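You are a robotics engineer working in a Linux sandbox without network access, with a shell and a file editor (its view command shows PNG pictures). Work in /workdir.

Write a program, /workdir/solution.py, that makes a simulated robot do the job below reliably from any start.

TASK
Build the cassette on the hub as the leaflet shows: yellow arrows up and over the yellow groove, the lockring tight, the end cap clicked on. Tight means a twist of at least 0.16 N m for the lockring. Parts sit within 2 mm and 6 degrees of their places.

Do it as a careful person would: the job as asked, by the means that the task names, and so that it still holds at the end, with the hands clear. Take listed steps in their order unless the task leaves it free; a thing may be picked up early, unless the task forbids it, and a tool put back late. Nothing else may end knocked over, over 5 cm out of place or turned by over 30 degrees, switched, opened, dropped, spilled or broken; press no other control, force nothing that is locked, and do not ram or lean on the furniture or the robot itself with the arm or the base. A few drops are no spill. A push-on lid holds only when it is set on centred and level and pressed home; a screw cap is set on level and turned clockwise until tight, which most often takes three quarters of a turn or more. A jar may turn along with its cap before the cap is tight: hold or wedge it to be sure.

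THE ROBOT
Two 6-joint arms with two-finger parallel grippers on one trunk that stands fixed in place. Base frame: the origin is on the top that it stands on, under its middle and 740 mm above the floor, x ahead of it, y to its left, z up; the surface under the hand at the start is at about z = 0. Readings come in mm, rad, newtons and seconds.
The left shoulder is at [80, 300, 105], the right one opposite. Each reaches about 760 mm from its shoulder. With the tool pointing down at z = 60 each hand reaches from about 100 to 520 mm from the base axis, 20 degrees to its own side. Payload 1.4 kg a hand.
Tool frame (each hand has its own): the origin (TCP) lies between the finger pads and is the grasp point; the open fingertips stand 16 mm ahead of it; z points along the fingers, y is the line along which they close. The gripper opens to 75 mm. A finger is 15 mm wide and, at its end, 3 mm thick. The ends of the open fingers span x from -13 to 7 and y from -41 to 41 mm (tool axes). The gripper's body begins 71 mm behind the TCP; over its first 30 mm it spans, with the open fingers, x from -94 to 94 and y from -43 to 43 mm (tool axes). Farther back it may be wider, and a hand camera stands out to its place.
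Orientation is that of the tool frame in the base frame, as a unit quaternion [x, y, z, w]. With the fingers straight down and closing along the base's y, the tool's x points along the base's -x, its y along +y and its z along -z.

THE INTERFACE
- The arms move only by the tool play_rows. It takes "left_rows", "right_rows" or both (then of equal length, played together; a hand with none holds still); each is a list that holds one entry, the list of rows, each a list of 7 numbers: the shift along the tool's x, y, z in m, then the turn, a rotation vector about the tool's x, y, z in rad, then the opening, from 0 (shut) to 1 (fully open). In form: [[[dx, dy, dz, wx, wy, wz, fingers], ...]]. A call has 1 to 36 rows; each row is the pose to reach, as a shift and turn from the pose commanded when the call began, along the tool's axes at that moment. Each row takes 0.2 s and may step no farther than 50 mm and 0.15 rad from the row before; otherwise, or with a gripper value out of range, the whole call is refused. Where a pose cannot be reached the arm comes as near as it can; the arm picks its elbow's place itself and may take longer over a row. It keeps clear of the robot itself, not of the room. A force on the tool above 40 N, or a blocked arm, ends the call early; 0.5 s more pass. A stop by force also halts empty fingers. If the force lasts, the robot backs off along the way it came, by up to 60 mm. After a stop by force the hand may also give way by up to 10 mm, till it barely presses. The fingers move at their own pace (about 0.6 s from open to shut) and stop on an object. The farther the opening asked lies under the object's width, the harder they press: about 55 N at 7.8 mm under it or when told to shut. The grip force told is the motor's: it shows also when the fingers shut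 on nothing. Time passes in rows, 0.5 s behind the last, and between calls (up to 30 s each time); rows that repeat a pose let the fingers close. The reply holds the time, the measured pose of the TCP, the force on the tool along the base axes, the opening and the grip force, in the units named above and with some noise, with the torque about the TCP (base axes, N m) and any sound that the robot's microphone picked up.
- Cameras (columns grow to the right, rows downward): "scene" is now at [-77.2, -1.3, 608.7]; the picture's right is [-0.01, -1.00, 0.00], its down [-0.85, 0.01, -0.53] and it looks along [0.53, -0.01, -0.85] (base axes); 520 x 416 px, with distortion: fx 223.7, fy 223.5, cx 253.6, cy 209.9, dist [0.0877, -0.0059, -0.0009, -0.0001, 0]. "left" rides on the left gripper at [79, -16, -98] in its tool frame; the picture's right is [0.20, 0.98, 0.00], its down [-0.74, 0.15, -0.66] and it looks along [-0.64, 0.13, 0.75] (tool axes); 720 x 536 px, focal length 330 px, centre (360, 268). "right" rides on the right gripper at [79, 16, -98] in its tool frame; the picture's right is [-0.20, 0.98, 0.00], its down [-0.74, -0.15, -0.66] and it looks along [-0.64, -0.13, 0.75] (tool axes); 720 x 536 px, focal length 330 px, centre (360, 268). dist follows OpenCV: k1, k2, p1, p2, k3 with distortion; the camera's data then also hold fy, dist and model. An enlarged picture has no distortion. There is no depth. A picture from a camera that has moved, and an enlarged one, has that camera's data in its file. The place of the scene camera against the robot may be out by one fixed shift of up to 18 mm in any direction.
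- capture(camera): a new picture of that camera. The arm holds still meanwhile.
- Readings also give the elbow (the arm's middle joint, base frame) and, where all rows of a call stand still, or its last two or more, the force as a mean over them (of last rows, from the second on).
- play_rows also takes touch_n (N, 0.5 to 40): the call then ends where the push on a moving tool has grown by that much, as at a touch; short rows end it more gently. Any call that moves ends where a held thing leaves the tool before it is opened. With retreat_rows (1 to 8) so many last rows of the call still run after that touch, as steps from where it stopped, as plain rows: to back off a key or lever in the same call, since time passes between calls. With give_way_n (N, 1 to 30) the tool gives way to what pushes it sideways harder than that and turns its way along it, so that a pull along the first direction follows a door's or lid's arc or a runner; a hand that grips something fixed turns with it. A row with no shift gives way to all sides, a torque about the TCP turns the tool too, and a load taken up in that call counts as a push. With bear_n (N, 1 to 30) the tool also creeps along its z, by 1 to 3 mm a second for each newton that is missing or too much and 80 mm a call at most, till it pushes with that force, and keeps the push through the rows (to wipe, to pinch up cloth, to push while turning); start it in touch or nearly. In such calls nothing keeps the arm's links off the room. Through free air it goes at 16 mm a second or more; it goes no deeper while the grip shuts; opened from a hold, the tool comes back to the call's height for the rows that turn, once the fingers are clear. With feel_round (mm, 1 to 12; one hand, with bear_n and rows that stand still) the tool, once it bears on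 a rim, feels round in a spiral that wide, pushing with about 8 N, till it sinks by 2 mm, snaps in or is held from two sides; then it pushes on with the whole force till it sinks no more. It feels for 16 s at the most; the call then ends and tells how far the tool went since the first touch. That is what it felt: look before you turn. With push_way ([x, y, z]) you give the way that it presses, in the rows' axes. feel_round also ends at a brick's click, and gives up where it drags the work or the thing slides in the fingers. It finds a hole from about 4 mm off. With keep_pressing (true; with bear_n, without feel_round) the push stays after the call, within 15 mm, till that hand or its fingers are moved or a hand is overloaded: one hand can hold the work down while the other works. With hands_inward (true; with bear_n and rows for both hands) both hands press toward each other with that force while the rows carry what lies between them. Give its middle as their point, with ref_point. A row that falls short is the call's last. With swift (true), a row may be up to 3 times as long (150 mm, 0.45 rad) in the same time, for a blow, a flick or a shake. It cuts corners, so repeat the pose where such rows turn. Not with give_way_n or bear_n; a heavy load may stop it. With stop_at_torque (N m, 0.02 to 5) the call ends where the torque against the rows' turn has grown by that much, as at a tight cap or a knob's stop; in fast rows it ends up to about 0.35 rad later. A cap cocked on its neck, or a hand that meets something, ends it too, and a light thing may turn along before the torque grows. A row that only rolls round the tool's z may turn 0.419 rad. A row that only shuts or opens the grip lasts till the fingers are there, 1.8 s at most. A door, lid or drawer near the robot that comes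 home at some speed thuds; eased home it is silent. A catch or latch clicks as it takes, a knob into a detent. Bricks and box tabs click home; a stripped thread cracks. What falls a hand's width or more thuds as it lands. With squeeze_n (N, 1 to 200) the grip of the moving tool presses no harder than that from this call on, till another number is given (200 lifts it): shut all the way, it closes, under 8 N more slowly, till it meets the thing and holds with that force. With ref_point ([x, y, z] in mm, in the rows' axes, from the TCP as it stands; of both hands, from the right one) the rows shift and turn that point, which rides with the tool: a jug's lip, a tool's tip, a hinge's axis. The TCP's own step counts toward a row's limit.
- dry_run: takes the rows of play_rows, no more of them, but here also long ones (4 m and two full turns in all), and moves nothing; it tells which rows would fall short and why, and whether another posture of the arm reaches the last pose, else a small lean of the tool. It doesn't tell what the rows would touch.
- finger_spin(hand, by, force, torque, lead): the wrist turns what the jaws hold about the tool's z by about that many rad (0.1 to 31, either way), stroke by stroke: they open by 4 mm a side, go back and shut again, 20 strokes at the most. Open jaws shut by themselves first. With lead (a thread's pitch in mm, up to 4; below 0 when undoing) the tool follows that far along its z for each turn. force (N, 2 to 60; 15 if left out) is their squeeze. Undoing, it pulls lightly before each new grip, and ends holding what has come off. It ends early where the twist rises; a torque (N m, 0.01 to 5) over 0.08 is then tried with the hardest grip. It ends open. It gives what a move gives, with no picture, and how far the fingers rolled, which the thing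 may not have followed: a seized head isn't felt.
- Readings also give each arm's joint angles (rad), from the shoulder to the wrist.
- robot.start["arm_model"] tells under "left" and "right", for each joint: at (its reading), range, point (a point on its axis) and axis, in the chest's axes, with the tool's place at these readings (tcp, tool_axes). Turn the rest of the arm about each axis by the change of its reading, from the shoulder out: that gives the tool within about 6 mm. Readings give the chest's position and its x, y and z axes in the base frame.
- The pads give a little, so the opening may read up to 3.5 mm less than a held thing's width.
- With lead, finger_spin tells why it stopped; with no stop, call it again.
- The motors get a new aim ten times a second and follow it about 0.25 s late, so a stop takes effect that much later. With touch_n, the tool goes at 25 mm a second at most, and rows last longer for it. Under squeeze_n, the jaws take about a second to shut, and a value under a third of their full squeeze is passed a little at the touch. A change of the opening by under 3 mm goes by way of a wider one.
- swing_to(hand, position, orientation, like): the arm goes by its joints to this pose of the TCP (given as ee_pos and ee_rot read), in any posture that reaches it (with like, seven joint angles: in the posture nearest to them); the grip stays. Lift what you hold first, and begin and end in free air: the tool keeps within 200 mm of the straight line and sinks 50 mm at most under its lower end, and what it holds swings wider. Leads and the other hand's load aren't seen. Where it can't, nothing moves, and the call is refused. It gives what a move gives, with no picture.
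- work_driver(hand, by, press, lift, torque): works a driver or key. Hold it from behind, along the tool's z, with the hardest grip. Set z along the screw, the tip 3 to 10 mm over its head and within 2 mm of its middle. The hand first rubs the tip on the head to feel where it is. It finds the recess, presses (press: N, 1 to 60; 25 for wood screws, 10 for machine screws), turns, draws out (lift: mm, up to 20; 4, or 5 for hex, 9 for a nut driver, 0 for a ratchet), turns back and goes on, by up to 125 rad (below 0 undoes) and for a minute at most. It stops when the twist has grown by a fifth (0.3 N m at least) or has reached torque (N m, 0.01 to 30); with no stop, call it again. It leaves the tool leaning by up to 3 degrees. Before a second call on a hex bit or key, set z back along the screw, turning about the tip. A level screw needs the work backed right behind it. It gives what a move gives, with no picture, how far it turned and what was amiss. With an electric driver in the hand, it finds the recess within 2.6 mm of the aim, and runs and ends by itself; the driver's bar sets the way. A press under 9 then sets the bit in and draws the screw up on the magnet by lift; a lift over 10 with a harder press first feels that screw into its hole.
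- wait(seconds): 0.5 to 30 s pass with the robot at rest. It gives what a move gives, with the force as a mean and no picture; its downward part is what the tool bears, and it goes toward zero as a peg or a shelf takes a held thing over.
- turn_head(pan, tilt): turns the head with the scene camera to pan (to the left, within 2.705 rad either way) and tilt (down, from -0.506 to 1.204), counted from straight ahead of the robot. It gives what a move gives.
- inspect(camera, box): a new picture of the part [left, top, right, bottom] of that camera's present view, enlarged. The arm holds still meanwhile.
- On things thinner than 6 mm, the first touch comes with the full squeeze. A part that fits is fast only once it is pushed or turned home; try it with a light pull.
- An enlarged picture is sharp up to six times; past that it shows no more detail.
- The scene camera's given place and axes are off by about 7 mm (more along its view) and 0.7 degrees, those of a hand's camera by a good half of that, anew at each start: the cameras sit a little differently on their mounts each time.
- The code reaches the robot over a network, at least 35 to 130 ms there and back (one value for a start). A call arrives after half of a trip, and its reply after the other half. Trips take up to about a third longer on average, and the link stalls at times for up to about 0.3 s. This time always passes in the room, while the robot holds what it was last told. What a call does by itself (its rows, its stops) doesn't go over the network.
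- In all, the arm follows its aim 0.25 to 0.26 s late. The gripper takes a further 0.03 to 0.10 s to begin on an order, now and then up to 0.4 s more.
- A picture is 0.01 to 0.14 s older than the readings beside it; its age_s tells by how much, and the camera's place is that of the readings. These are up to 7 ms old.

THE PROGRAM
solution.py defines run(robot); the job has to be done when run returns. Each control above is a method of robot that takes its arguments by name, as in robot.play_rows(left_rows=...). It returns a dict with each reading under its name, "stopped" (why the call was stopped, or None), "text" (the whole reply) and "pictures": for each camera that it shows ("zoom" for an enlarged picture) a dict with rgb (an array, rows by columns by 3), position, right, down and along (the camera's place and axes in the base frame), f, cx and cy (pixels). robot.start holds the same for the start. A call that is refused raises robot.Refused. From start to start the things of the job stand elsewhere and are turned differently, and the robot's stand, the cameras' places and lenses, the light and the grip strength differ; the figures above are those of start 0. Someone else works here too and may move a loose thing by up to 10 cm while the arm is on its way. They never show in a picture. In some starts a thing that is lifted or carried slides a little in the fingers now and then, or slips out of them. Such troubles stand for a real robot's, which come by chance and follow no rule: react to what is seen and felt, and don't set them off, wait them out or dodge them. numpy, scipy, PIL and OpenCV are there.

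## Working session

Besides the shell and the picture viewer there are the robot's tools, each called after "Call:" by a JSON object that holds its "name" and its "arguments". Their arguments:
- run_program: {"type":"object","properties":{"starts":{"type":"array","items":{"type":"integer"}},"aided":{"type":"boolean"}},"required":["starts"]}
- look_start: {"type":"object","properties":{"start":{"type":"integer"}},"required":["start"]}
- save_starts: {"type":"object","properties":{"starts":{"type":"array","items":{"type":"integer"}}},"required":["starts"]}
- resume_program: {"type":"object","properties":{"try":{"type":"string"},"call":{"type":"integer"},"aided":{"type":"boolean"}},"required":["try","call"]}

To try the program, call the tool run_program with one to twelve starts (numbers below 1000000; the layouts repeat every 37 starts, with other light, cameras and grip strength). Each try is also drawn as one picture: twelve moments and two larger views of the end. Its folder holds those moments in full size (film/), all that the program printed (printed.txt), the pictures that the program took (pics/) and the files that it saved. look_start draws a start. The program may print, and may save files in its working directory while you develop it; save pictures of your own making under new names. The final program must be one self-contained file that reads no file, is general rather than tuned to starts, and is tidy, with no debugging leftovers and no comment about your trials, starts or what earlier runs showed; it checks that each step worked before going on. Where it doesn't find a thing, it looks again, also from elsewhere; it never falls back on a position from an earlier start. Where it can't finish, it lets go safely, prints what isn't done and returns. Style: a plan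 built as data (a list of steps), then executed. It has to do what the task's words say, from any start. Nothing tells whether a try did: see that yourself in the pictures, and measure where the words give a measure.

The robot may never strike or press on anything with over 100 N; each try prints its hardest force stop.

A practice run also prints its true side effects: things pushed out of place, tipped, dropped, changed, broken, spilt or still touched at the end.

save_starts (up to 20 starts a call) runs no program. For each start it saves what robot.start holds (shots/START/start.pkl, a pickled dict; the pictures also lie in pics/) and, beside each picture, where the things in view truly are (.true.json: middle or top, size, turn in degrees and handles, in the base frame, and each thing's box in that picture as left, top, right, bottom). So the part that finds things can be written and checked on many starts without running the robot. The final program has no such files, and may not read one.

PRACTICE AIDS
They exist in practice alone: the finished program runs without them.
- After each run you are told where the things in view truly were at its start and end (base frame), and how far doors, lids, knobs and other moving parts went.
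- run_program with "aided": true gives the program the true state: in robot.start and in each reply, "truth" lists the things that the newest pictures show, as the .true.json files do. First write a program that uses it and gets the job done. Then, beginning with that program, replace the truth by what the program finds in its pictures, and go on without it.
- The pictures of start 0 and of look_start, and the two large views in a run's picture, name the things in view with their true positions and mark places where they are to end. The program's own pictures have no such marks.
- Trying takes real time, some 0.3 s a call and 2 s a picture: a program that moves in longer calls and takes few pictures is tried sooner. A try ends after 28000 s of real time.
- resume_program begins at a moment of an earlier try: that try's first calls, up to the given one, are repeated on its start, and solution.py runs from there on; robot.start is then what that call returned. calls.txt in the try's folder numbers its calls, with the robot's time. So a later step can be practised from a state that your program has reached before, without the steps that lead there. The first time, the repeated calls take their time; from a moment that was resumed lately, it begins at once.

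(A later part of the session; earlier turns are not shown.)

```bash
cd /workdir && cat src/i_handling.py
```

```text
# ------------------------------------------------------------------------------------ handling

SEAT_TURN = rz(180)


def joint_rating(first, second):
    """Ratings of all pairs; the worse of the two counts most."""
    return np.minimum(first[:, None], second) + 0.2 * (first[:, None] + second)


def alike(part, grips):
    """Which grips can stand in for each other: a round part may be set down with another turn."""
    return np.eye(len(grips.styles), dtype=bool) if part.shape.teeth else grips.styles[:, None] == grips.styles


def only_best(ratings, within):
    return np.where(ratings > ratings.max() - within, ratings, -np.inf)


class Handling(Survey):
    """Takes parts and carries them."""

    def go(self, arm, goal, opening=None, ignore=(), room=40):
        """Travels. The other arm makes way if it blocks, or leaves less than some mm of room at the goal."""
        q = arm.posture(goal)
        try:
            if self.apart(arm, q[None], opening)[0] > room:
                return arm.travel(q, opening, ignore)
        except Trouble:
            pass
        self.other(arm).travel(RESTING)
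        arm.travel(q, opening, ignore)

    def carrier(self, part):
        return next((arm for arm in self.arms if arm.held is part), None)

    def withdraw(self):
        """Takes the hands out of close quarters after something went wrong: an empty one backs off, a full one rises."""
        for arm in sorted(self.arms, key=lambda arm: bool(arm.held)):
            here = arm.pose()
            rise = np.clip(self.over_hub(22)[2, 3] - arm.held.pose()[2, 3], 10, 60) if arm.held else 0
            goal = shift(0, 0, rise) @ here if arm.held else here @ shift(0, 0, -30)
            poses = np.array([between(here, goal, share) for share in (0, 0.5, 0.75, 1)])
            q, room = arm.solve(poses)
            gaps = self.clearance(arm, q)
            best = np.where(room > 0.01, gaps, -np.inf).argmax()
            if gaps[0] < 15 and best:
                if not arm.held:
                    arm.fingers_to(max(arm.opening, arm.width + 4))
                arm.glide(poses[best], 6)

    # ---- choosing grips

    def rate(self, arm, poses, width, ignore, needed):
        """How good each of some ways is. A way is a column of tool poses; each row has to keep the
        distance in needed. A way that cannot be gone gets minus infinity."""
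        q, room = arm.solve(poses)
        room = room.min(0)
        able = np.flatnonzero(room > 0.05)
        rating = np.full(len(room), -np.inf)
        if len(able):
            spare = np.min([self.clearance(arm, row[able], width, ignore, []) - least for row, least in zip(q, needed)], 0)
            rating[able] = np.where(spare > 0, np.sqrt(np.minimum(room[able] / 0.4, 1)) + 0.7 * np.sqrt(np.clip(spare / 15, 0, 1)), -np.inf)
        return rating - 0.03 * arm.cramp(q).max(0)

    def rate_picks(self, arm, part, grips, here=None):
        """Ratings of grips for taking a part from where it is, or from another pose. The table
        cannot be higher there than the part's lowest point. Grips count less if they are like those
        tried in vain, leave the hand no room to sway, or leave its camera no sight of a loose part."""
        here, shape = part.pose() if here is None else here, part.shape
        lowest = here[2, 3] + min(0, shape.height * here[2, 2]) - shape.radius * norm(here[:2, 2])
        here = shift(0, 0, np.clip(self.table.pose()[2, 3] - lowest, 0, 5)) @ here
        poses = np.array([here @ grips.poses, here @ grips.backed_off(20), shift(0, 0, 30) @ here @ grips.poses])
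        rating = self.rate(arm, poses, grips.opening, (part, self.holder(part)), (1.5, 8, 8)) - grips.costs
        eyes = (poses[0] @ arm.camera.value)[:, :3, 3]
        for tried in self.tried:
            rating -= 0.25 * (norm(eyes - tried) < 35)
        if not self.holder(part):
            rating -= 0.4 * self.behind_things(eyes, apply(here, (0, 0, shape.height / 2)), part)
        if not grips.pinch:
            swayed = np.array([poses[0] @ ry(tilt) for tilt in (-5, 5)])
            rating -= 0.3 * np.isinf(self.rate(arm, swayed, grips.opening, (part, self.holder(part)), (0, 0)))
        return rating

    def holder(self, part):
        return part.parent if part.parent in self.fixtures else None

    def over_hub(self, height):
        return self.hub.pose() @ shift(0, 0, height) @ SEAT_TURN

    def on_hub(self):
        return [thing for thing in self.things if self.hub in (thing, thing.parent)]

    def rate_places(self, arm, part, grips):
        low = part.shape.entry - 7
        poses = np.array([self.over_hub(low) @ grips.poses, self.over_hub(28) @ grips.poses,
                          self.over_hub(low) @ grips.backed_off(15)])
        rating = self.rate(arm, poses, grips.opening, self.on_hub(), (5, 10, 8)) - grips.costs
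        if grips.pinch:
            for height in np.linspace(self.stack_top() + 4, low, 3, endpoint=False):
                deep = self.over_hub(height) @ grips.poses
                rating -= 0.17 * np.isinf(self.rate(arm, deep[None], 6, self.on_hub() + [self.stand], (2,)))
        if part.shape.threaded:
            able = np.isfinite(rating).reshape(36, -1)
            sweep = np.cumprod([np.roll(able, k, 0) for k in range(1, 13)], 0).sum(0).ravel()
            rating = np.where(sweep > 2, 0.5 * rating + 0.08 * sweep, -np.inf)
        return rating

    def stack(self):
        """The sprockets and spacers on the hub, lowest first."""
        return sorted((part for part in self.parts.values() if part.parent is self.hub and not part.shape.colour),
                      key=lambda part: part.value[2, 3])

    def stack_top(self):
        return sum(part.shape.height for part in self.stack()) - 36.2

    def choose(self, part, grips, picks, places):
        """The rating of the best grip for both taking a part and setting it down, and its number for each."""
        ratings = np.where(alike(part, grips), joint_rating(picks, places), -np.inf)
        return ratings.max(), *np.unravel_index(ratings.argmax(), ratings.shape)

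    def poses_in_air(self):
        """Random poses in the free room between the arms."""
        poses = shifts(*self.random.uniform((220, -220, 180), (420, 160, 340), (8000, 3)).T)
        poses[:, :3, :3] = Rotation.from_quat(self.random.normal(size=(len(poses), 4))).as_matrix()
        return poses

    def meeting(self, giver, part, ours, offered, theirs, wanted):
        """The best way to pass a part to the other hand, by the ratings of the grips for each: the
        two grips and the pose of the part, or None."""
        taker = self.other(giver)
        first, second = (np.flatnonzero(np.isfinite(rating)) for rating in (offered, wanted))
        if not len(first) or not len(second):
            return None
        (these, radii), (those, sizes) = giver.hand_balls(ours.opening), taker.hand_balls(theirs.opening)
        needed = radii + 0.035 * norm(these) + (sizes + 0.035 * norm(those))[:, None] + 1
        those = apply(theirs.poses[second], those)
        gaps = np.array([(distances(those, balls) - needed).min((1, 2)) for balls in apply(ours.poses[first], these)])
        worth = np.where(gaps > 0, joint_rating(offered[first], wanted[second]) + 0.04 * np.minimum(gaps, 12), -np.inf)
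        poses, best = self.poses_in_air(), (-np.inf, None)
        for k in np.argsort(-worth - 0.2 * self.random.random(worth.shape), None)[:min(20, np.isfinite(worth).sum())]:
            i, j = first[k // len(second)], second[k % len(second)]
            able = poses[giver.solve(poses @ ours.poses[i])[1] > 0.12]
            (q, room), (p, space) = (arm.solve(np.array([able @ grip.poses, able @ grip.backed_off(20)]))
                                     for arm, grip in ((giver, ours[i]), (taker, theirs[j])))
            room = np.minimum(room.min(0), space.min(0))
            for n in np.argsort(-room)[:12]:
                rating = worth.flat[k] + np.sqrt(np.clip(room[n] / 0.4, 0, 1))
                if (room[n] > 0.12 and rating > best[0]
                        and self.clearance(giver, q[:, n], ours.opening, (part,), []).min() > 30
                        and self.clearance(taker, p[:, n], theirs.opening, (part,), []).min() > 30
                        and (self.clearance(taker, p[:, n], theirs.opening, (part,), q[:1, n]) > (2, 12)).all()):
                    best = rating, (ours[i], theirs[j], able[n])
        return best[1]

    def relay(self, giver, part, ours, offered):
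        """Meetings that bring a part into a good grip for the hub. Where the hands would be in each
        other's way, they pass it to and fro by pinches, about a third of a turn further each time."""
        finals, pinches, meetings = placing_grips(part.shape), pinch_grips(part.shape), []
        places = np.array([np.where(alike(part, finals), self.rate_places(arm, part, finals), -np.inf).max(1) for arm in self.arms])
        places = dict(zip(self.arms, only_best(places, 0.4)))
        for _ in range(5 * np.isfinite(offered).any()):
            taker = self.other(giver)
            last = self.meeting(giver, part, ours, offered, finals, places[taker])
            if last:
                return meetings + [last]
            off = np.abs(wrap(pinches.sides() - ours.sides()[offered.argmax()] - 120))
            further = np.where(off < 75, 1.5 - pinches.costs - (off - 12).clip(0) / 30, -np.inf)
            meetings.append(self.meeting(giver, part, ours, offered, pinches, further))
            if not meetings[-1]:
                break
            giver, ours, offered = taker, meetings[-1][1][None], np.array([1.5])
        return []

    # ---- looking

    def look_round(self, arm):
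        """Places a hand against the fixtures."""
        return self.fit([self.picture(arm.camera)], self.fixtures)

    def close_up(self, camera, part):
        margin = 6 + 2 * norm(part.doubt(camera)[:3])
        return self.picture(camera, apply(part.pose(), (0, 0, part.shape.height / 2)), max(part.shape.radius + margin, 28))

    def tinted(self, picture, part):
        """Whether a part's colour shows where the part is believed to be."""
        shape = part.shape
        body = apply(part.pose(), np.vstack([level(circle(0.85 * shape.radius, 20)[0], z * shape.height) for z in (0.5, 0.7, 0.9)]))
        body = body[~self.hidden(body, picture.camera.pose()[:3, 3], part)]
        return len(body) > 0 and picture.sample(picture.colour(shape.colour), picture.project(body)).mean() > 0.3

    def recognise(self, picture, part):
        """Fits a part to a picture if its edges and its colour are there."""
        kept = self.belief.keep()
        if self.fit([picture], list(filter(None, (part, self.holder(part)))), {part: 0.34}):
            if not part.shape.colour or self.tinted(picture, part):
                return True
        self.belief.restore(kept)
        return False

    def spot(self, arm, part):
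        """Finds a part in a close picture, though it may have moved a little."""
        picture = self.close_up(arm.camera, part)
        for doubt in (0.2, 1.5, 4):
            part.loosen(spread(doubt, np.multiply(1.5 * doubt, (1, 1, 0.5 * bool(part.shape.teeth)))))
            if self.recognise(picture, part):
                return
        raise Missing(part)

    def read_arrow(self, picture, part):
        """Finds a sprocket and its arrow."""
        turns, middle = np.arange(-180.0, 180), part.shape.spots[0][1].mean(0)
        for _ in range(3):
            fitted = self.recognise(picture, part)
            poses = part.pose() @ rz(turns)
            hidden = self.hidden(apply(poses, middle[None])[:, 0], picture.camera.pose()[:3, 3], part)
            scores = self.scan(picture, part.shape, poses) * ~hidden
            near = wrap(turns - turns[scores.argmax()])
            if scores.max() < 0.4 or scores[np.abs(near) > 25].max() > 0.7 * scores.max():
                return False
            turn = wrap(turns[scores.argmax()] + np.average(near, weights=scores ** 4 * (np.abs(near) < 25)))
            if fitted and abs(turn) < 5:
                part.unread = False
                return True
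            part.value = part.value @ rz(turn)
            part.loosen(spread(0.3, (0, 0, 3)))
        return False

    def nearer_arm(self, point):
        return min(self.arms, key=lambda arm: norm(point[:2] - (60, -300 * arm.side)))

    def study(self, left):
        """Reads the arrows of some sprockets, from as few places as will do."""
        for attempt in range(len(left) + 3):
            if not left:
                return
            middle = np.mean([part.pose()[:3, 3] for part in (left if attempt == 0 else left[:1])], 0)
            arm = self.nearer_arm(middle)
            way = left[0].pose()[:3, 2] + (-0.3, 0, 0.9) + self.random.normal(size=3) * 0.1 * min(attempt, 3)
            self.go(arm, self.viewpoint(arm, middle, 270 if attempt == 0 else 200, way), SLIT)
            self.look_round(arm)
            left = [part for part in left
                    if not (arm.camera.shows(part.pose()[:3, 3]) and self.read_arrow(self.close_up(arm.camera, part), part))]

    def read_in_hand(self, arm, part):
        """Shows a held sprocket to the other hand's camera, one face after the other, until its arrow is read."""
        other, eye = self.other(arm), np.array([300, 330 * arm.side, 430])
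        for _ in range(6):
            part.turn_over(spread(1.2, 2.5))
            poses = self.poses_in_air()
            q, room = arm.solve(poses @ inv(part.value))
            facing = (poses[:, :3, 2] * unit(eye - poses[:, :3, 3])).sum(1).clip(None, 0.85) * (room > 0.15)
            some = np.argsort(-facing)[:60]
            hidden = [arm.hides(apply(poses[k], level(circle(21, 12)[0], 0)), eye, q[k]).mean() for k in some]
            best = some[(facing[some] - hidden - 2 * (self.clearance(arm, q[some], others=[]) < 30)).argmax()]
            self.go(arm, q[best])
            self.look_round(arm)
            self.spot(arm, part)
            way = part.pose()[:3, 2] + unit(eye - part.pose()[:3, 3])
            other.travel(self.viewpoint(other, part.pose()[:3, 3], 200, way), SLIT)
            self.look_round(other)
            if self.read_arrow(self.close_up(other.camera, part), part):
                return
        raise Trouble(f"the arrow of the {part.name} is not in sight")

    # ---- taking

    def mind_lag(self, arm, degrees):
        """Eases off and gives up if a hand that should be free presses on something."""
        if arm.lag() > degrees or not arm.aim_known:
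            arm.resume()
            raise Trouble(f"something is in the way of the {arm.name} hand")

    def grasp(self, arm, part, grip):
        """Closes on a part from a little way off."""
        planned, near = part.pose(), grip.backed_off(-3 if grip.pinch else 3)
        self.look_round(arm)
        self.spot(arm, part)
        if (np.abs(offset(planned, part.pose())) > spread(8, 6)).any() and np.isinf(self.rate_picks(arm, part, grip[None])[0]):
            raise Trouble(f"the {part.name} needs another grip")
        arm.glide(part.pose() @ near, 6)
        self.spot(arm, part)
        arm.settle(part.pose() @ near, 3, 2, tries=2)
        self.mind_lag(arm, 2.4)
        arm.glide(part.pose() @ grip.poses, 5)
        for attempt in range(3):
            if attempt:
                arm.fingers_to(grip.opening)
            arm.settle(part.pose() @ grip.poses, 1.6 if grip.pinch else 1.0, 1.2, tries=3)
            self.mind_lag(arm, 3.2)
            if grip.kind == "edge":
                arm.glide(part.pose() @ shift(0, 0, -11) @ grip.poses, 2)
            arm.fingers_to(0, squeeze_n=grip.squeeze)
            if abs((inv(part.pose()) @ arm.pose() - grip.poses)[2, 3]) < grip.play:
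                break
        if abs(arm.width - grip.width + 1) > (min(6, 0.6 * grip.width) if grip.kind == "edge" else 3):
            arm.fingers_to(grip.opening)
            arm.glide(part.pose() @ grip.backed_off(20), 6)
            raise Missing(part)

    def clasp(self, arm, part, grip):
        """Lets a part ride with a hand, centred between its pads."""
        ideal, believed = inv(grip.poses), inv(arm.pose()) @ part.pose()
        turn = offset(ideal, believed)[3:] * ([0, 0, 1] if grip.pinch else [1, 1, 0])
        value = ideal @ frame(turn=turn)
        value[[0, 2], 3] = believed[[0, 2], 3]
        yaw = 2.5 * bool(part.shape.teeth)
        part.put(arm.tool, value, spread((1.5, 1.5, 0.5), (0.8, 0.8, yaw)) if grip.pinch else spread(1.0, (2.5, 2.5, yaw)))
        arm.held, arm.hold = part, grip
        self.sounds.clear()

    def approach(self, arm, part, grip, travel):
        """Goes to a little way off a grip. A hand that is to pinch first rolls aside, to see the face."""
        goal = arm.solve(part.pose() @ grip.backed_off(20))[0]
        if grip.pinch:
            views = goal + np.outer([-0.7, -0.5, 0.5, 0.7], np.eye(6)[5])
            sight = np.abs((inv(part.pose()) @ forward(arm.side, views) @ arm.camera.value)[:, 2, 3])
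            sight *= (arm.solve(forward(arm.side, views))[1] > 0.02) & (self.clearance(arm, views, grip.opening, (part,)) > 8)
            if sight.any():
                travel(arm, views[sight.argmax()], grip.opening, (part,))
                self.look_round(arm)
                self.spot(arm, part)
        travel(arm, part.pose() @ grip.backed_off(20), grip.opening, (part,))

    def take(self, arm, part, grip):
        self.tried.append((part.pose() @ grip.poses @ arm.camera.value)[:3, 3])
        self.approach(arm, part, grip, self.go)
        self.grasp(arm, part, grip)
        self.tried.clear()
        self.clasp(arm, part, grip)
        arm.glide(shift(0, 0, 30) @ arm.pose(), 6)

    def hand_over(self, part, pick, place, pose):
        giver = self.carrier(part)
        taker = self.other(giver)
        self.go(giver, pose @ inv(part.value), room=15)
        self.look_round(giver)
        self.spot(giver, part)
        self.approach(taker, part, place, Arm.travel)
        self.grasp(taker, part, place)
        self.clasp(taker, part, place)
        giver.held = None
        giver.fingers_to(pick.opening)
        giver.glide(giver.pose() @ shift(0, 0, -pick.entry - 25), 8)

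    def pass_on(self, part, meetings=()):
        """Passes a held part from hand to hand until the grip suits the hub. Where no meetings are
        given, or one has failed, they are planned from the grip as it is."""
        for _ in range(3):
            arm = self.carrier(part)
            try:
                meetings = meetings or self.relay(arm, part, arm.hold.like(inv(part.value)[None]), np.array([1.5]))
                for meeting in meetings:
                    self.hand_over(part, *meeting)
            except (Trouble, Missing):
                if not self.carrier(part):
                    raise
                self.withdraw()
                meetings = ()
            if meetings:
                if not part.shape.teeth:
                    arm = self.carrier(part)
                    turns = arm.hold.like(rz(np.arange(0, 360, 10)) @ arm.hold.poses)
                    part.value = part.value @ rz(-10 * self.rate_places(arm, part, turns).argmax())
                return
        raise Trouble(f"the {part.name} cannot be brought into a good grip")

    def fetch(self, part):
        """Gets a part into a hand that can set it on the hub. Returns False if it lies too awkwardly."""
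        grips = placing_grips(part.shape)
        picks = {arm: self.rate_picks(arm, part, grips) for arm in self.arms}
        choices = {arm: self.choose(part, grips, picks[arm], self.rate_places(arm, part, grips)) for arm in self.arms}
        arm = max(self.arms, key=lambda arm: choices[arm][0] + 0.1 * arm.side)
        rating, pick, place = choices[arm]
        if rating < 0.95 and grips.pinch:
            relays = {giver: self.relay(giver, part, grips, offered)
                      for giver, offered in zip(self.arms, only_best(np.array(list(picks.values())), 0.5))}
            giver = min(self.arms, key=lambda arm: len(relays[arm]) or np.inf)
            if relays[giver] and rating < 1.1 - 0.15 * len(relays[giver]):
                self.take(giver, part, relays[giver][0][0])
                self.pass_on(part, relays[giver])
                return True
        if np.isfinite(rating):
            self.take(arm, part, grips[pick])
            part.value = part.value @ grips.poses[pick] @ inv(grips.poses[place])
        return np.isfinite(rating)

    def scoop(self, part):
        """Takes a sprocket or a spacer that lies anyhow with the grip that has most room, and passes it on."""
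        offers = []
        for grips in (edge_grips(part.shape), pinch_grips(part.shape), placing_grips(part.shape)):
            fingers = apply(part.pose() @ grips.poses, [(-1.5, side * (grips.opening / 2 + 2), 8) for side in (-1, 1)])
            room = self.room_at(fingers.reshape(-1, 3), part).reshape(-1, 2).min(1)
            offers += [(self.rate_picks(arm, part, grips) + 0.05 * room.clip(0, 11), arm, grips) for arm in self.arms]
        ratings, arm, grips = max(offers, key=lambda offer: offer[0].max())
        if np.isinf(ratings.max()):
            raise Missing(part, "is out of reach")
        self.take(arm, part, grips[(ratings + 0.1 * self.random.random(len(ratings))).argmax()])
        self.spot(arm, part)
        if part.unread:
            self.read_in_hand(arm, part)
        self.pass_on(part)

    # ---- putting aside

    def room_at(self, points, part):
        """How far points are from all things but one part."""
        return np.min([block_distance(apply(inv(thing.pose()), points), np.array(thing.shape.bulk)) for thing in self.things
                       if thing.shape.bulk and thing is not part and not thing.lost], 0)

    def free_spot(self, part):
        """A place on the table between the arms with room around it."""
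        spots = level(grid(np.arange(150, 400, 10), np.arange(-240, 60, 10)), self.table.pose()[2, 3])
        room = np.minimum(self.room_at(spots, part), norm(spots[:, :2] - self.hub.pose()[:2, 3]) - 90)
        return shift(*spots[(np.minimum(room, 65) - 0.1 * norm(spots[:, :2] - (220, -100))).argmax()])

    def set_down(self, part, spot):
        arm = self.carrier(part)
        self.go(arm, shift(0, 0, 30) @ spot @ inv(part.value))
        self.look_round(arm)
        self.recognise(self.close_up(arm.camera, part), part)
        arm.glide(shift(0, 0, 6) @ spot @ inv(part.value), 5)
        arm.settle(shift(0, 0, 4) @ spot, 2.5, 3, part.value, 2)
        arm.glide(shift(0, 0, -1) @ spot @ inv(part.value), 2)
        arm.held = None
        arm.fingers_to(arm.hold.opening)
        part.put(self.table, inv(self.table.pose()) @ shift(*part.pose()[:2, 3], self.table.pose()[2, 3]), spread((3, 3, 1), (1, 1, 0)))
        arm.glide(shift(0, 0, 10) @ arm.pose() @ shift(0, 0, -25 - arm.hold.entry * arm.hold.pinch), 6)

    def put_aside(self, arm):
        """Lays down what a hand holds, as flat as the grip allows. It has to be found again."""
        part = arm.held
        turn, tilt, spin, gap = grid(np.arange(0, 360, 30), np.arange(0, 181, 20), np.arange(0, 360, 30), (1, 7)).T
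        upright, slope = polar(1, tilt).T
        spots = self.free_spot(part) @ shifts(0, 0, gap + part.shape.radius * slope - part.shape.height * upright.clip(None, 0))
        spots = spots @ rz(turn) @ ry(tilt) @ rz(spin)
        tools = np.array([spots, shift(0, 0, 30) @ spots]) @ inv(part.value)
        ratings = self.rate(arm, tools, arm.hold.opening, (part,), (2, 8)) - 2 * slope - gap / 15
        if np.isinf(ratings.max()):
            raise Trouble(f"there is no place to lay the {part.name} down")
        self.set_down(part, spots[ratings.argmax()])
        part.lost, part.unread = True, bool(part.shape.teeth)

    def stand_up(self, part):
        """Stands the lockring or the end cap upright at a free spot. If it has to be turned over, it
        changes hands. If there is only room to take it by its ends, it is laid at the free spot for the next try."""
        spot, tops, unders = self.free_spot(part), placing_grips(part.shape), underside_grips(part.shape)
        settings = {arm: self.rate_picks(arm, part, tops, spot) for arm in self.arms}
        (rating, pick, place), arm = max(((self.choose(part, tops, self.rate_picks(arm, part, tops), settings[arm]), arm)
                                          for arm in self.arms), key=lambda choice: choice[0][0])
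        if np.isfinite(rating):
            self.take(arm, part, tops[pick])
            part.value = part.value @ tops.poses[pick] @ inv(tops.poses[place])
            return self.set_down(part, spot)
        offers = [(self.rate_picks(arm, part, grips), arm, grips) for arm in self.arms for grips in (unders, tops)]
        for picks, arm, grips in sorted(offers, key=lambda offer: -offer[0].max()):
            meeting = self.meeting(arm, part, grips, picks, tops, settings[self.other(arm)])
            if meeting:
                self.take(arm, part, meeting[0])
                self.hand_over(part, *meeting)
                return self.set_down(part, spot)
        ends = end_grips(part.shape)
        picks, arm = max(((self.rate_picks(arm, part, ends), arm) for arm in self.arms), key=lambda offer: offer[0].max())
        if np.isfinite(picks.max()):
            self.take(arm, part, ends[picks.argmax()])
            self.put_aside(arm)
        raise Missing(part, "cannot be stood up where it lay")
```

```bash
cd /workdir && cat src/m_job.py src/l_closing.py src/j_stacking.py
```

```text
# ----------------------------------------------------------------------------------------- job

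class Job(Closing):
    """The steps of the plan. Each can be begun again from whatever a failed try has left."""

    def clear_away(self, key):
        """Moves a loose part that would end up under the cassette."""
        part = self.parts[key]
        self.find(part)
        if norm(part.pose()[:2, 3] - self.hub.pose()[:2, 3]) < 130:
            self.stand_up(part)

    def read_arrows(self, *keys):
        """Sees how some sprockets are turned, and looks for those that are not in their holders."""
        parts = [self.parts[key] for key in keys]
        self.study([part for part in parts if part.unread and not part.lost])
        for part in parts:
            if part.unread:
                self.find(part)

    def lies_on_hub(self, part):
        """Whether a part is on the hub already; if it is lost, it is looked for first."""
        if part.lost:
            self.find(part)
        move, turn = self.error(part)
        return norm(move[:2]) < 3 and move[2] < part.shape.engaged + 1.5 and norm(turn[:2]) < 12

    def pick_up(self, part):
        if part.unread or not self.fetch(part):
            if not part.shape.colour:
                return self.scoop(part)
            self.stand_up(part)
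            if not self.fetch(part):
                raise Trouble(f"no hand can take the {part.name} to the hub")

    def thread_on(self, part):
        """Takes a part and works it onto the hub. Returns the hand, which still holds it."""
        self.pick_up(part)
        regrip = False
        for attempt in range(4):
            if regrip and not part.shape.colour:
                self.pass_on(part)
            arm = self.carrier(part)
            try:
                self.bring(arm, part)
                if attempt and part.shape.teeth:
                    self.read_arrow(self.close_up(self.watchers[0], part), part)
                regrip = arm.hold.pinch and not len(self.way_down(arm, part))
                if not regrip:
                    self.thread(arm, part)
                    return arm
            except (Trouble, Missing):
                if not arm.held or attempt > 1:
                    raise
                self.withdraw()
                regrip = attempt > 0
        raise Trouble(f"the {part.name} does not go on the hub")

    def mount(self, key):
        """Sets a sprocket or a spacer on the splines and sees that it lies on the stack."""
        part = self.parts[key]
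        if self.lies_on_hub(part):
            part.attach(self.table, spread(0, 0))
            self.expect_seated(part)
            self.watchers = [self.scene]
        else:
            self.let_down(self.thread_on(part), part)
        for tamped, mm in enumerate((0.8, 0.8, 1.3)):
            if tamped:
                self.press(part, 2 * BORE + 4, 7)
            if any(self.seated(part, camera, mm) for camera in self.watchers):
                return
        raise Missing(part)

    def screw_on(self, key):
        """Screws the lockring down until it has stood a firm twist at its seat twice; a snug one counts half."""
        part, firm = self.parts[key], 0
        if self.lies_on_hub(part):
            part.attach(self.hub, spread(0, 0))
        else:
            arm = self.thread_on(part)
            self.other(arm).travel(RESTING)
            self.stroke(arm, 3)
            self.leave(arm, part, -1.5)
        for _ in range(28):
            arm = self.take_ring(part)
            height = self.height(part)
            degrees, twist = self.stroke(arm, 3 * (height > -2.3))
            self.leave(arm, part, max(height - RING_PITCH * degrees / 360, RING_SEAT))
            self.spot(arm, part)
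            firm = firm * (degrees < 45) + 0.5 * (twist > SNUG_TWIST) + 0.5 * (twist > FIRM_TWIST)
            if firm >= 2:
                break
        if firm < 2 or self.height(part) > RING_SEAT + 1.8:
            raise Trouble("the lockring is not tight at its seat")

    def click_on(self, key):
        """Pushes the end cap on until it snaps."""
        part = self.parts[key]
        if self.lies_on_hub(part):
            part.attach(self.hub, spread(0, 0))
        else:
            arm = self.thread_on(part)
            self.push_home(arm)
            self.leave(arm, part, 3.5)
            self.watch(part)
        if not self.snapped():
            self.press(part, 12, 28)
        if not self.snapped():
            raise Trouble("the end cap has not clicked")

    def stand_clear(self):
        for arm in self.arms:
            arm.travel(RESTING)

    def recover(self, trouble):
        """Frees the hands after a step has failed."""
        self.withdraw()
        for arm in self.arms:
            if arm.held:
                self.put_aside(arm)
        if isinstance(trouble, Missing):
            trouble.part.lost = True

    def perform(self, step, *arguments):
        """Tries a step until it works, and frees the hands after each failure. Returns whether it worked."""
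        for _ in range(7):
            try:
                step(self, *arguments)
                return True
            except Exception as trouble:
                self.report(step, trouble)
                try:
                    self.recover(trouble)
                except Exception as further:
                    self.report(Job.recover, further)
        return False

    @staticmethod
    def report(step, trouble):
        print(f"{step.__name__}: {trouble}")


LEAFLET_ORDER = "25 s1 23 s2 21 s3 19 s4 17 s5 15 s6 14 s7 13 12 11".split()
PLAN = [
    (Job.open_view,),
    (Job.find_fixtures,),
    (Job.calibrate,),
    (Job.clear_away, "lockring"),
    (Job.clear_away, "end cap"),
    (Job.read_arrows, "14", "13", "12", "11"),
    (Job.read_arrows, "25", "23", "21", "19", "17", "15"),
    *((Job.mount, key) for key in LEAFLET_ORDER),
    (Job.screw_on, "lockring"),
    (Job.click_on, "end cap"),
    (Job.stand_clear,),
]


def run(robot):
    job = Job(robot)
    for done, step in enumerate(PLAN):
        if not job.perform(*step):
            print("Not done:", "; ".join(" ".join([step.__name__, *arguments]) for step, *arguments in PLAN[done:]))
            job.perform(Job.stand_clear)
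            return
    print("The cassette is built.")


# ------------------------------------------------------------------------------------- closing

STROKE_STEP, RING_SEAT, RING_PITCH = 3.5, -4.1, 1.0
SNUG_TWIST, FIRM_TWIST = 0.27, 0.45  # readings in N m, which include the friction of the wrist


class Closing(Finding):
    """Turns the lockring and pushes the end cap."""

    def arcs_from(self, arm, tools, width):
        """For tool poses on the lockring: the poses that turn it clockwise step by step, and how
        many of those can be reached in a row."""
        hub = self.hub.pose()
        poses = (hub @ rz(-STROKE_STEP * np.arange(42)) @ inv(hub))[:, None] @ tools
        q, room = arm.solve(poses)
        free = np.cumprod(room > 0.1, 0).astype(bool)
        free[::4][free[::4]] = self.clearance(arm, q[::4][free[::4]], width, self.on_hub(), []) > 10
        return poses, np.cumprod(free, 0).sum(0)

    def take_ring(self, part):
        """Grips the lockring on the hub with the hand that can turn it farthest."""
        grips = rim_grips(part.shape, (5,), (15, 21, 27, 34, 42), "twist")
        starts, near = self.over_hub(self.height(part)) @ grips.poses, self.over_hub(self.height(part)) @ grips.backed_off(20)
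        ratings = {arm: np.isfinite(self.rate(arm, near[None], grips.opening, self.on_hub(), (8,)))
                   * (self.arcs_from(arm, starts, grips.opening)[1] - 28 * grips.costs) for arm in self.arms}
        arm = max(self.arms, key=lambda arm: ratings[arm].max())
        part.value = shift(0, 0, self.height(part)) @ SEAT_TURN
        arm.hold = grips[ratings[arm].argmax()]
        self.go(arm, near[ratings[arm].argmax()], grips.opening, self.on_hub())
        self.grasp(arm, part, arm.hold)
        return arm

    def turned(self, arm, start, degrees, push=0.0):
        """Commands that turn the tool clockwise about the hub from a pose, pushing down with some newtons."""
        hub = self.hub.pose()
        postures = arm.solve(hub @ rz(-np.asarray(degrees)) @ inv(hub) @ start)[0]
        return [arm.tool.reading_for(q) + arm.lean((0, 0, -push), hub[:3, 3], q) for q in postures]

    def stroke(self, arm, push):
        """Turns the lockring until the arm's reach or the twist ends it, and winds on from such a
        stop. Returns the degrees turned and the twist that the ring then stood."""
        start, hub = arm.pose(), self.hub.pose()
        count = int(np.clip(self.arcs_from(arm, start[None], arm.hold.opening)[1][0] - 3, 4, 36))
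        aims = self.turned(arm, start, STROKE_STEP * np.arange(count + 1), push)
        arm.play(aims[:1])
        stopped = arm.play(aims[1:], stop_at_torque=0.23)["stopped"]
        here, twist = arm.pose(), 0.0
        for lead in (3, 4.5, 6, 7.5, 9, 11, 13) if stopped else ():
            if twist < FIRM_TWIST:
                arm.play(self.turned(arm, here, [lead, lead]))
                twist = max(twist, arm.torque[2])
        arm.play([arm.tool.q + 0.3 * (arm.aim - arm.tool.q)])
        return -np.degrees(offset(hub, here @ inv(start) @ hub)[5]), twist

    def leave(self, arm, part, height):
        """Lets go of a part on the hub."""
        arm.held = None
        arm.fingers_to(arm.hold.opening)
        part.put(self.hub, shift(0, 0, height) @ SEAT_TURN, spread((0.3, 0.3, 0.7), (0.5, 0.5, 0)))
        arm.glide(shift(0, 0, 20) @ arm.pose(), 8)

    def snapped(self):
        return any(word in sound for sound in self.sounds for word in ("snap", "click"))

    def push_home(self, arm):
        """Pushes the held end cap ever harder until it snaps, and a little more."""
        rest, top = arm.tool.q, self.hub.pose()[:3, 3]
        for newtons in (3, 6, 9, 12, 15, 18, 22, 26):
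            last = self.snapped()
            arm.play([rest + arm.lean((0, 0, -newtons), top)] * 2)
            if last:
                break
        arm.play(arm.ramp(arm.aim, arm.tool.q, 10))


# ------------------------------------------------------------------------------------ stacking

STIR = np.array([(*polar(min(0.3 + k / 12, (25 - k) / 4), 72 * k), -max(1, k - 20)) for k in range(1, 25)])


class Stacking(Handling):
    """Sets parts on the hub."""

    def error(self, part, height=0.0):
        """Shift (mm) and turn (degrees) of a part from its place at a height over the hub."""
        error = offset(self.over_hub(height), part.pose())
        return error[:3], np.degrees(error[3:]) * [1, 1, bool(part.shape.teeth)]

    def height(self, part):
        return self.error(part)[0][2]

    def post_watch(self, arm, tools, radius):
        """Brings the free hand's camera to where it sees the other hand work in some poses. If
        there is no room for it, the head's camera watches."""
        watcher, ways, top = self.other(arm), arm.solve(np.array(tools))[0], self.hub.pose()[:3, 3]
        own = unit((tools[0] @ arm.camera.value)[:3, 3] - top)
        home = unit(links(watcher.side, watcher.tool.q)[0, :3, 3] - top)
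        way = unit(np.r_[home[:2] - 0.5 * own[:2], 0]) * (0.5 if radius > SMALL else 1.0) + (0, 0, 1)
        try:
            self.go(watcher, self.viewpoint(watcher, top, 165, way, 15, ways), SLIT, room=15)
            self.look_round(watcher)
            self.watchers = [watcher.camera, arm.camera]
        except Trouble:
            watcher.travel(RESTING)
            self.watchers = [self.scene, arm.camera]

    def hub_pictures(self, part, cameras):
        middle = (self.hub.pose()[:3, 3] + apply(part.pose(), (0, 0, part.shape.height / 2))) / 2
        return [self.picture(camera, middle, np.clip(part.shape.radius + 6, 30, 42)) for camera in cameras]

    def watch(self, part, slip=0.0, both=True):
        """Measures a part against the hub; it may have slipped in the fingers by about slip."""
        part.loosen(spread(0.1 + slip, np.multiply(0.2 + 3 * slip, (1, 1, bool(part.shape.teeth)))))
        pictures = self.hub_pictures(part, self.watchers[:1 + (both or self.scene in self.watchers)])
        for doubt in (0, 2, 5):
            part.loosen(spread(doubt, np.multiply(2 * doubt, (1, 1, bool(part.shape.teeth)))))
            if self.fit(pictures, [part, self.hub], {part: 0.38}):
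                return
        raise Missing(part)

    def bring(self, arm, part):
        """Carries a part to a little above the hub."""
        entry = part.shape.entry
        self.post_watch(arm, [self.over_hub(height) @ inv(part.value) for height in (0, 40, entry - 20)], part.shape.radius)
        self.go(arm, self.over_hub(28) @ inv(part.value), room=10)
        if not self.watchers[0].shows(self.hub.pose()[:3, 3]):
            self.watchers[0] = self.scene
        self.look_round(arm)
        self.watch(part)

    def finger_floor(self, arm, part):
        """The height of a part, held by its rim, at which the finger tips meet the sprocket below."""
        tips = apply(inv(part.value), [(x, side * arm.width / 2, z) for x, z in FINGER_CORNERS for side in (-1, 1)])
        return self.stack_top() - SPACER * (not self.stack()[-1].shape.teeth) - tips[:, 2].min()

    def deep_enough(self, arm, part):
        """The height down to which a part has to be worked before it is let go."""
        if part.shape.colour or arm.hold.pinch:
            return part.shape.engaged
        return max(part.shape.engaged, self.stack_top() + 0.7, self.finger_floor(arm, part) + 0.8)

    def thread(self, arm, part):
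        """Works a part onto the hub: lines it up, sets it on and stirs it under a light push."""
        entry = part.shape.entry
        arm.glide(self.over_hub(19) @ inv(part.value), 5)
        arm.settle(self.over_hub(19), 2.5, 1.5, part.value, 2)
        if entry < 10:
            arm.glide(self.over_hub(entry + 6) @ inv(part.value), 5)
        for attempt in range(6):
            for look in range(3):
                self.watch(part, 0.3 * bool(attempt), attempt > 0 and look == 0)
                move, turn = self.error(part, entry + 5)
                if norm(move[:2]) < 1.4 and abs(move[2]) < 3 and norm(turn) < 1.5:
                    break
                arm.settle(self.over_hub(entry + 5), 0.8, 1.0, part.value, 2)
            hover, start, point = arm.aim, part.pose(), self.hub.pose()[:3, 3]
            goal = self.over_hub(entry - 2.5) @ rz((0, 0, 1, -1, 2, -2)[attempt])
            aims = arm.aims_for([between(start, goal, k) @ inv(part.value) for k in (0.3, 0.6, 0.85, 1)])
            touch = aims[-1]
            arm.play(np.vstack([aims, touch + arm.lean([(0, 0, -1), (0, 0, -2.5)], point)]))
            for forces in (None, STIR):
                if forces is not None:
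                    arm.play(touch + arm.lean(forces, point))
                excess = self.height(part) - self.deep_enough(arm, part)
                if excess > -1.2:
                    self.watch(part, 0.3, excess < 1.2)
                move, turn = self.error(part)
                if move[2] < self.deep_enough(arm, part) and norm(move[:2]) < (2.5 if move[2] < entry - 3 else 0.9):
                    return
            arm.play(arm.ramp(arm.aim, hover, 5))
            arm.glide(self.over_hub(entry + 7) @ inv(part.value), 4)
        raise Trouble(f"the {part.name} does not go on the hub")

    def way_down(self, arm, part):
        """Tool poses that carry a pinched sprocket down the splines and then draw the fingers off
        it, low enough that it cannot wedge. There are none if the grip does not allow it."""
        seat, held, radius = self.stack_top(), inv(part.value), part.shape.radius
        below, best = max([0] + [other.shape.radius for other in self.stack()[-2:]]), (500, [])
        for aside in (0, 25, -25, 50, -50):
            tools = shifts(*np.outer(np.arange(0, 90, 4), apply(rz(aside), held[:3, 2]) * (-1, -1, 0)).T) @ held
            tips = norm(apply(tools, [(x, 0, 16) for x in (-7, -2, 4)])[..., :2]).min(-1)
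            tools, tips = tools[tips < radius + 22], tips[tips < radius + 22]
            if not 18.7 < tips[0] < radius - 6 or tips.min() < 18.7:
                continue
            heights, raised = seat + 0.5 + 0.25 * (below - tips - 12).clip(0) + 0.7 * (tips - radius - 5).clip(0), 0
            for _ in range(30):
                poses = self.over_hub(0) @ shifts(0, 0, heights + raised) @ tools
                q, room = arm.solve(poses)
                blocked = (self.clearance(arm, q, 6, self.on_hub() + [part, self.stand], []) < 1) | (room < 0.02)
                raised = raised + blocked
                if not blocked.any():
                    best = min(best, (raised[tips < radius].sum() + abs(aside), poses), key=lambda choice: choice[0])
                    break
        return best[1]

    def let_down(self, arm, part):
        """Slides a part down as far as the fingers can follow and lets it go."""
        seat, grip = self.stack_top(), arm.hold
        if grip.pinch:
            low, *away = list(self.way_down(arm, part)) or [arm.pose(), arm.pose() @ shift(0, 0, -grip.entry - 12)]
        else:
            low = self.over_hub(max(seat, self.finger_floor(arm, part) - 1)) @ inv(part.value)
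        if low[2, 3] < arm.pose()[2, 3] - 1:
            arm.glide(low, 4)
        if low[2, 3] < arm.pose()[2, 3] - 2.5:
            arm.play(arm.aim + arm.lean(np.c_[polar(1, 90 * np.arange(8)), np.full(8, -1.5)], self.hub.pose()[:3, 3]))
        arm.held = None
        arm.fingers_to(grip.width + (3.2 if grip.pinch else 10))
        self.expect_seated(part)
        if grip.pinch:
            arm.play(arm.aims_for(away))
        else:
            arm.glide(shift(0, 0, 30) @ arm.pose(), 8)

    def expect_seated(self, part):
        sigma = spread((0.2, 0.2, 0.25), (0.3, 0.3, 1.2 * bool(part.shape.teeth)))
        part.put(self.hub, shift(0, 0, self.stack_top()) @ SEAT_TURN, sigma)

    def seated(self, part, camera, mm):
        """Whether a part lies within some mm of its seat, a sprocket with its tabs in the grooves."""
        place, (picture,) = part.value, self.hub_pictures(part, [camera])
        kept = self.belief.keep()
        if self.fit([picture], [part, self.hub], {part: 0.38}):
            error = offset(place, part.value)
            if abs(error[2]) < mm and norm(error[3:5]) < mm / 27:
                return True
        self.belief.restore(kept)
        return False

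    def press(self, part, gap, newtons):
        """Presses a part on the hub down with the finger tips, which stand a gap apart."""
        grips, top = rim_grips(ring_shape(gap / 2, part.shape.height), (0,), (15, 27, 42)), self.hub.pose()[:3, 3]
        tools = np.array([self.over_hub(height) @ grips.poses for height in (self.height(part), 20)])
        ratings = {arm: self.rate(arm, tools, gap, self.on_hub(), (3, 8)) - grips.costs + 0.3 * self.random.random(len(grips.costs))
                   for arm in self.arms}
        arm = max(self.arms, key=lambda arm: ratings[arm].max())
        low, high = tools[:, ratings[arm].argmax()]
        self.go(arm, high, gap)
        self.look_round(arm)
        self.fit(self.hub_pictures(part, [arm.camera]), [self.hub], {self.hub: 0.35})
        arm.settle(high, 0.8, 1.0, tries=4)
        above = arm.aim
        arm.glide(low, 4)
        arm.play(arm.aim + arm.lean(np.vstack([STIR[::2] * (1, 1, 2), np.linspace((0, 0, -3), (0, 0, -newtons), 8)]), top))
        arm.play(arm.ramp(arm.aim, above, 10))
        self.watchers = [arm.camera, self.scene]
```

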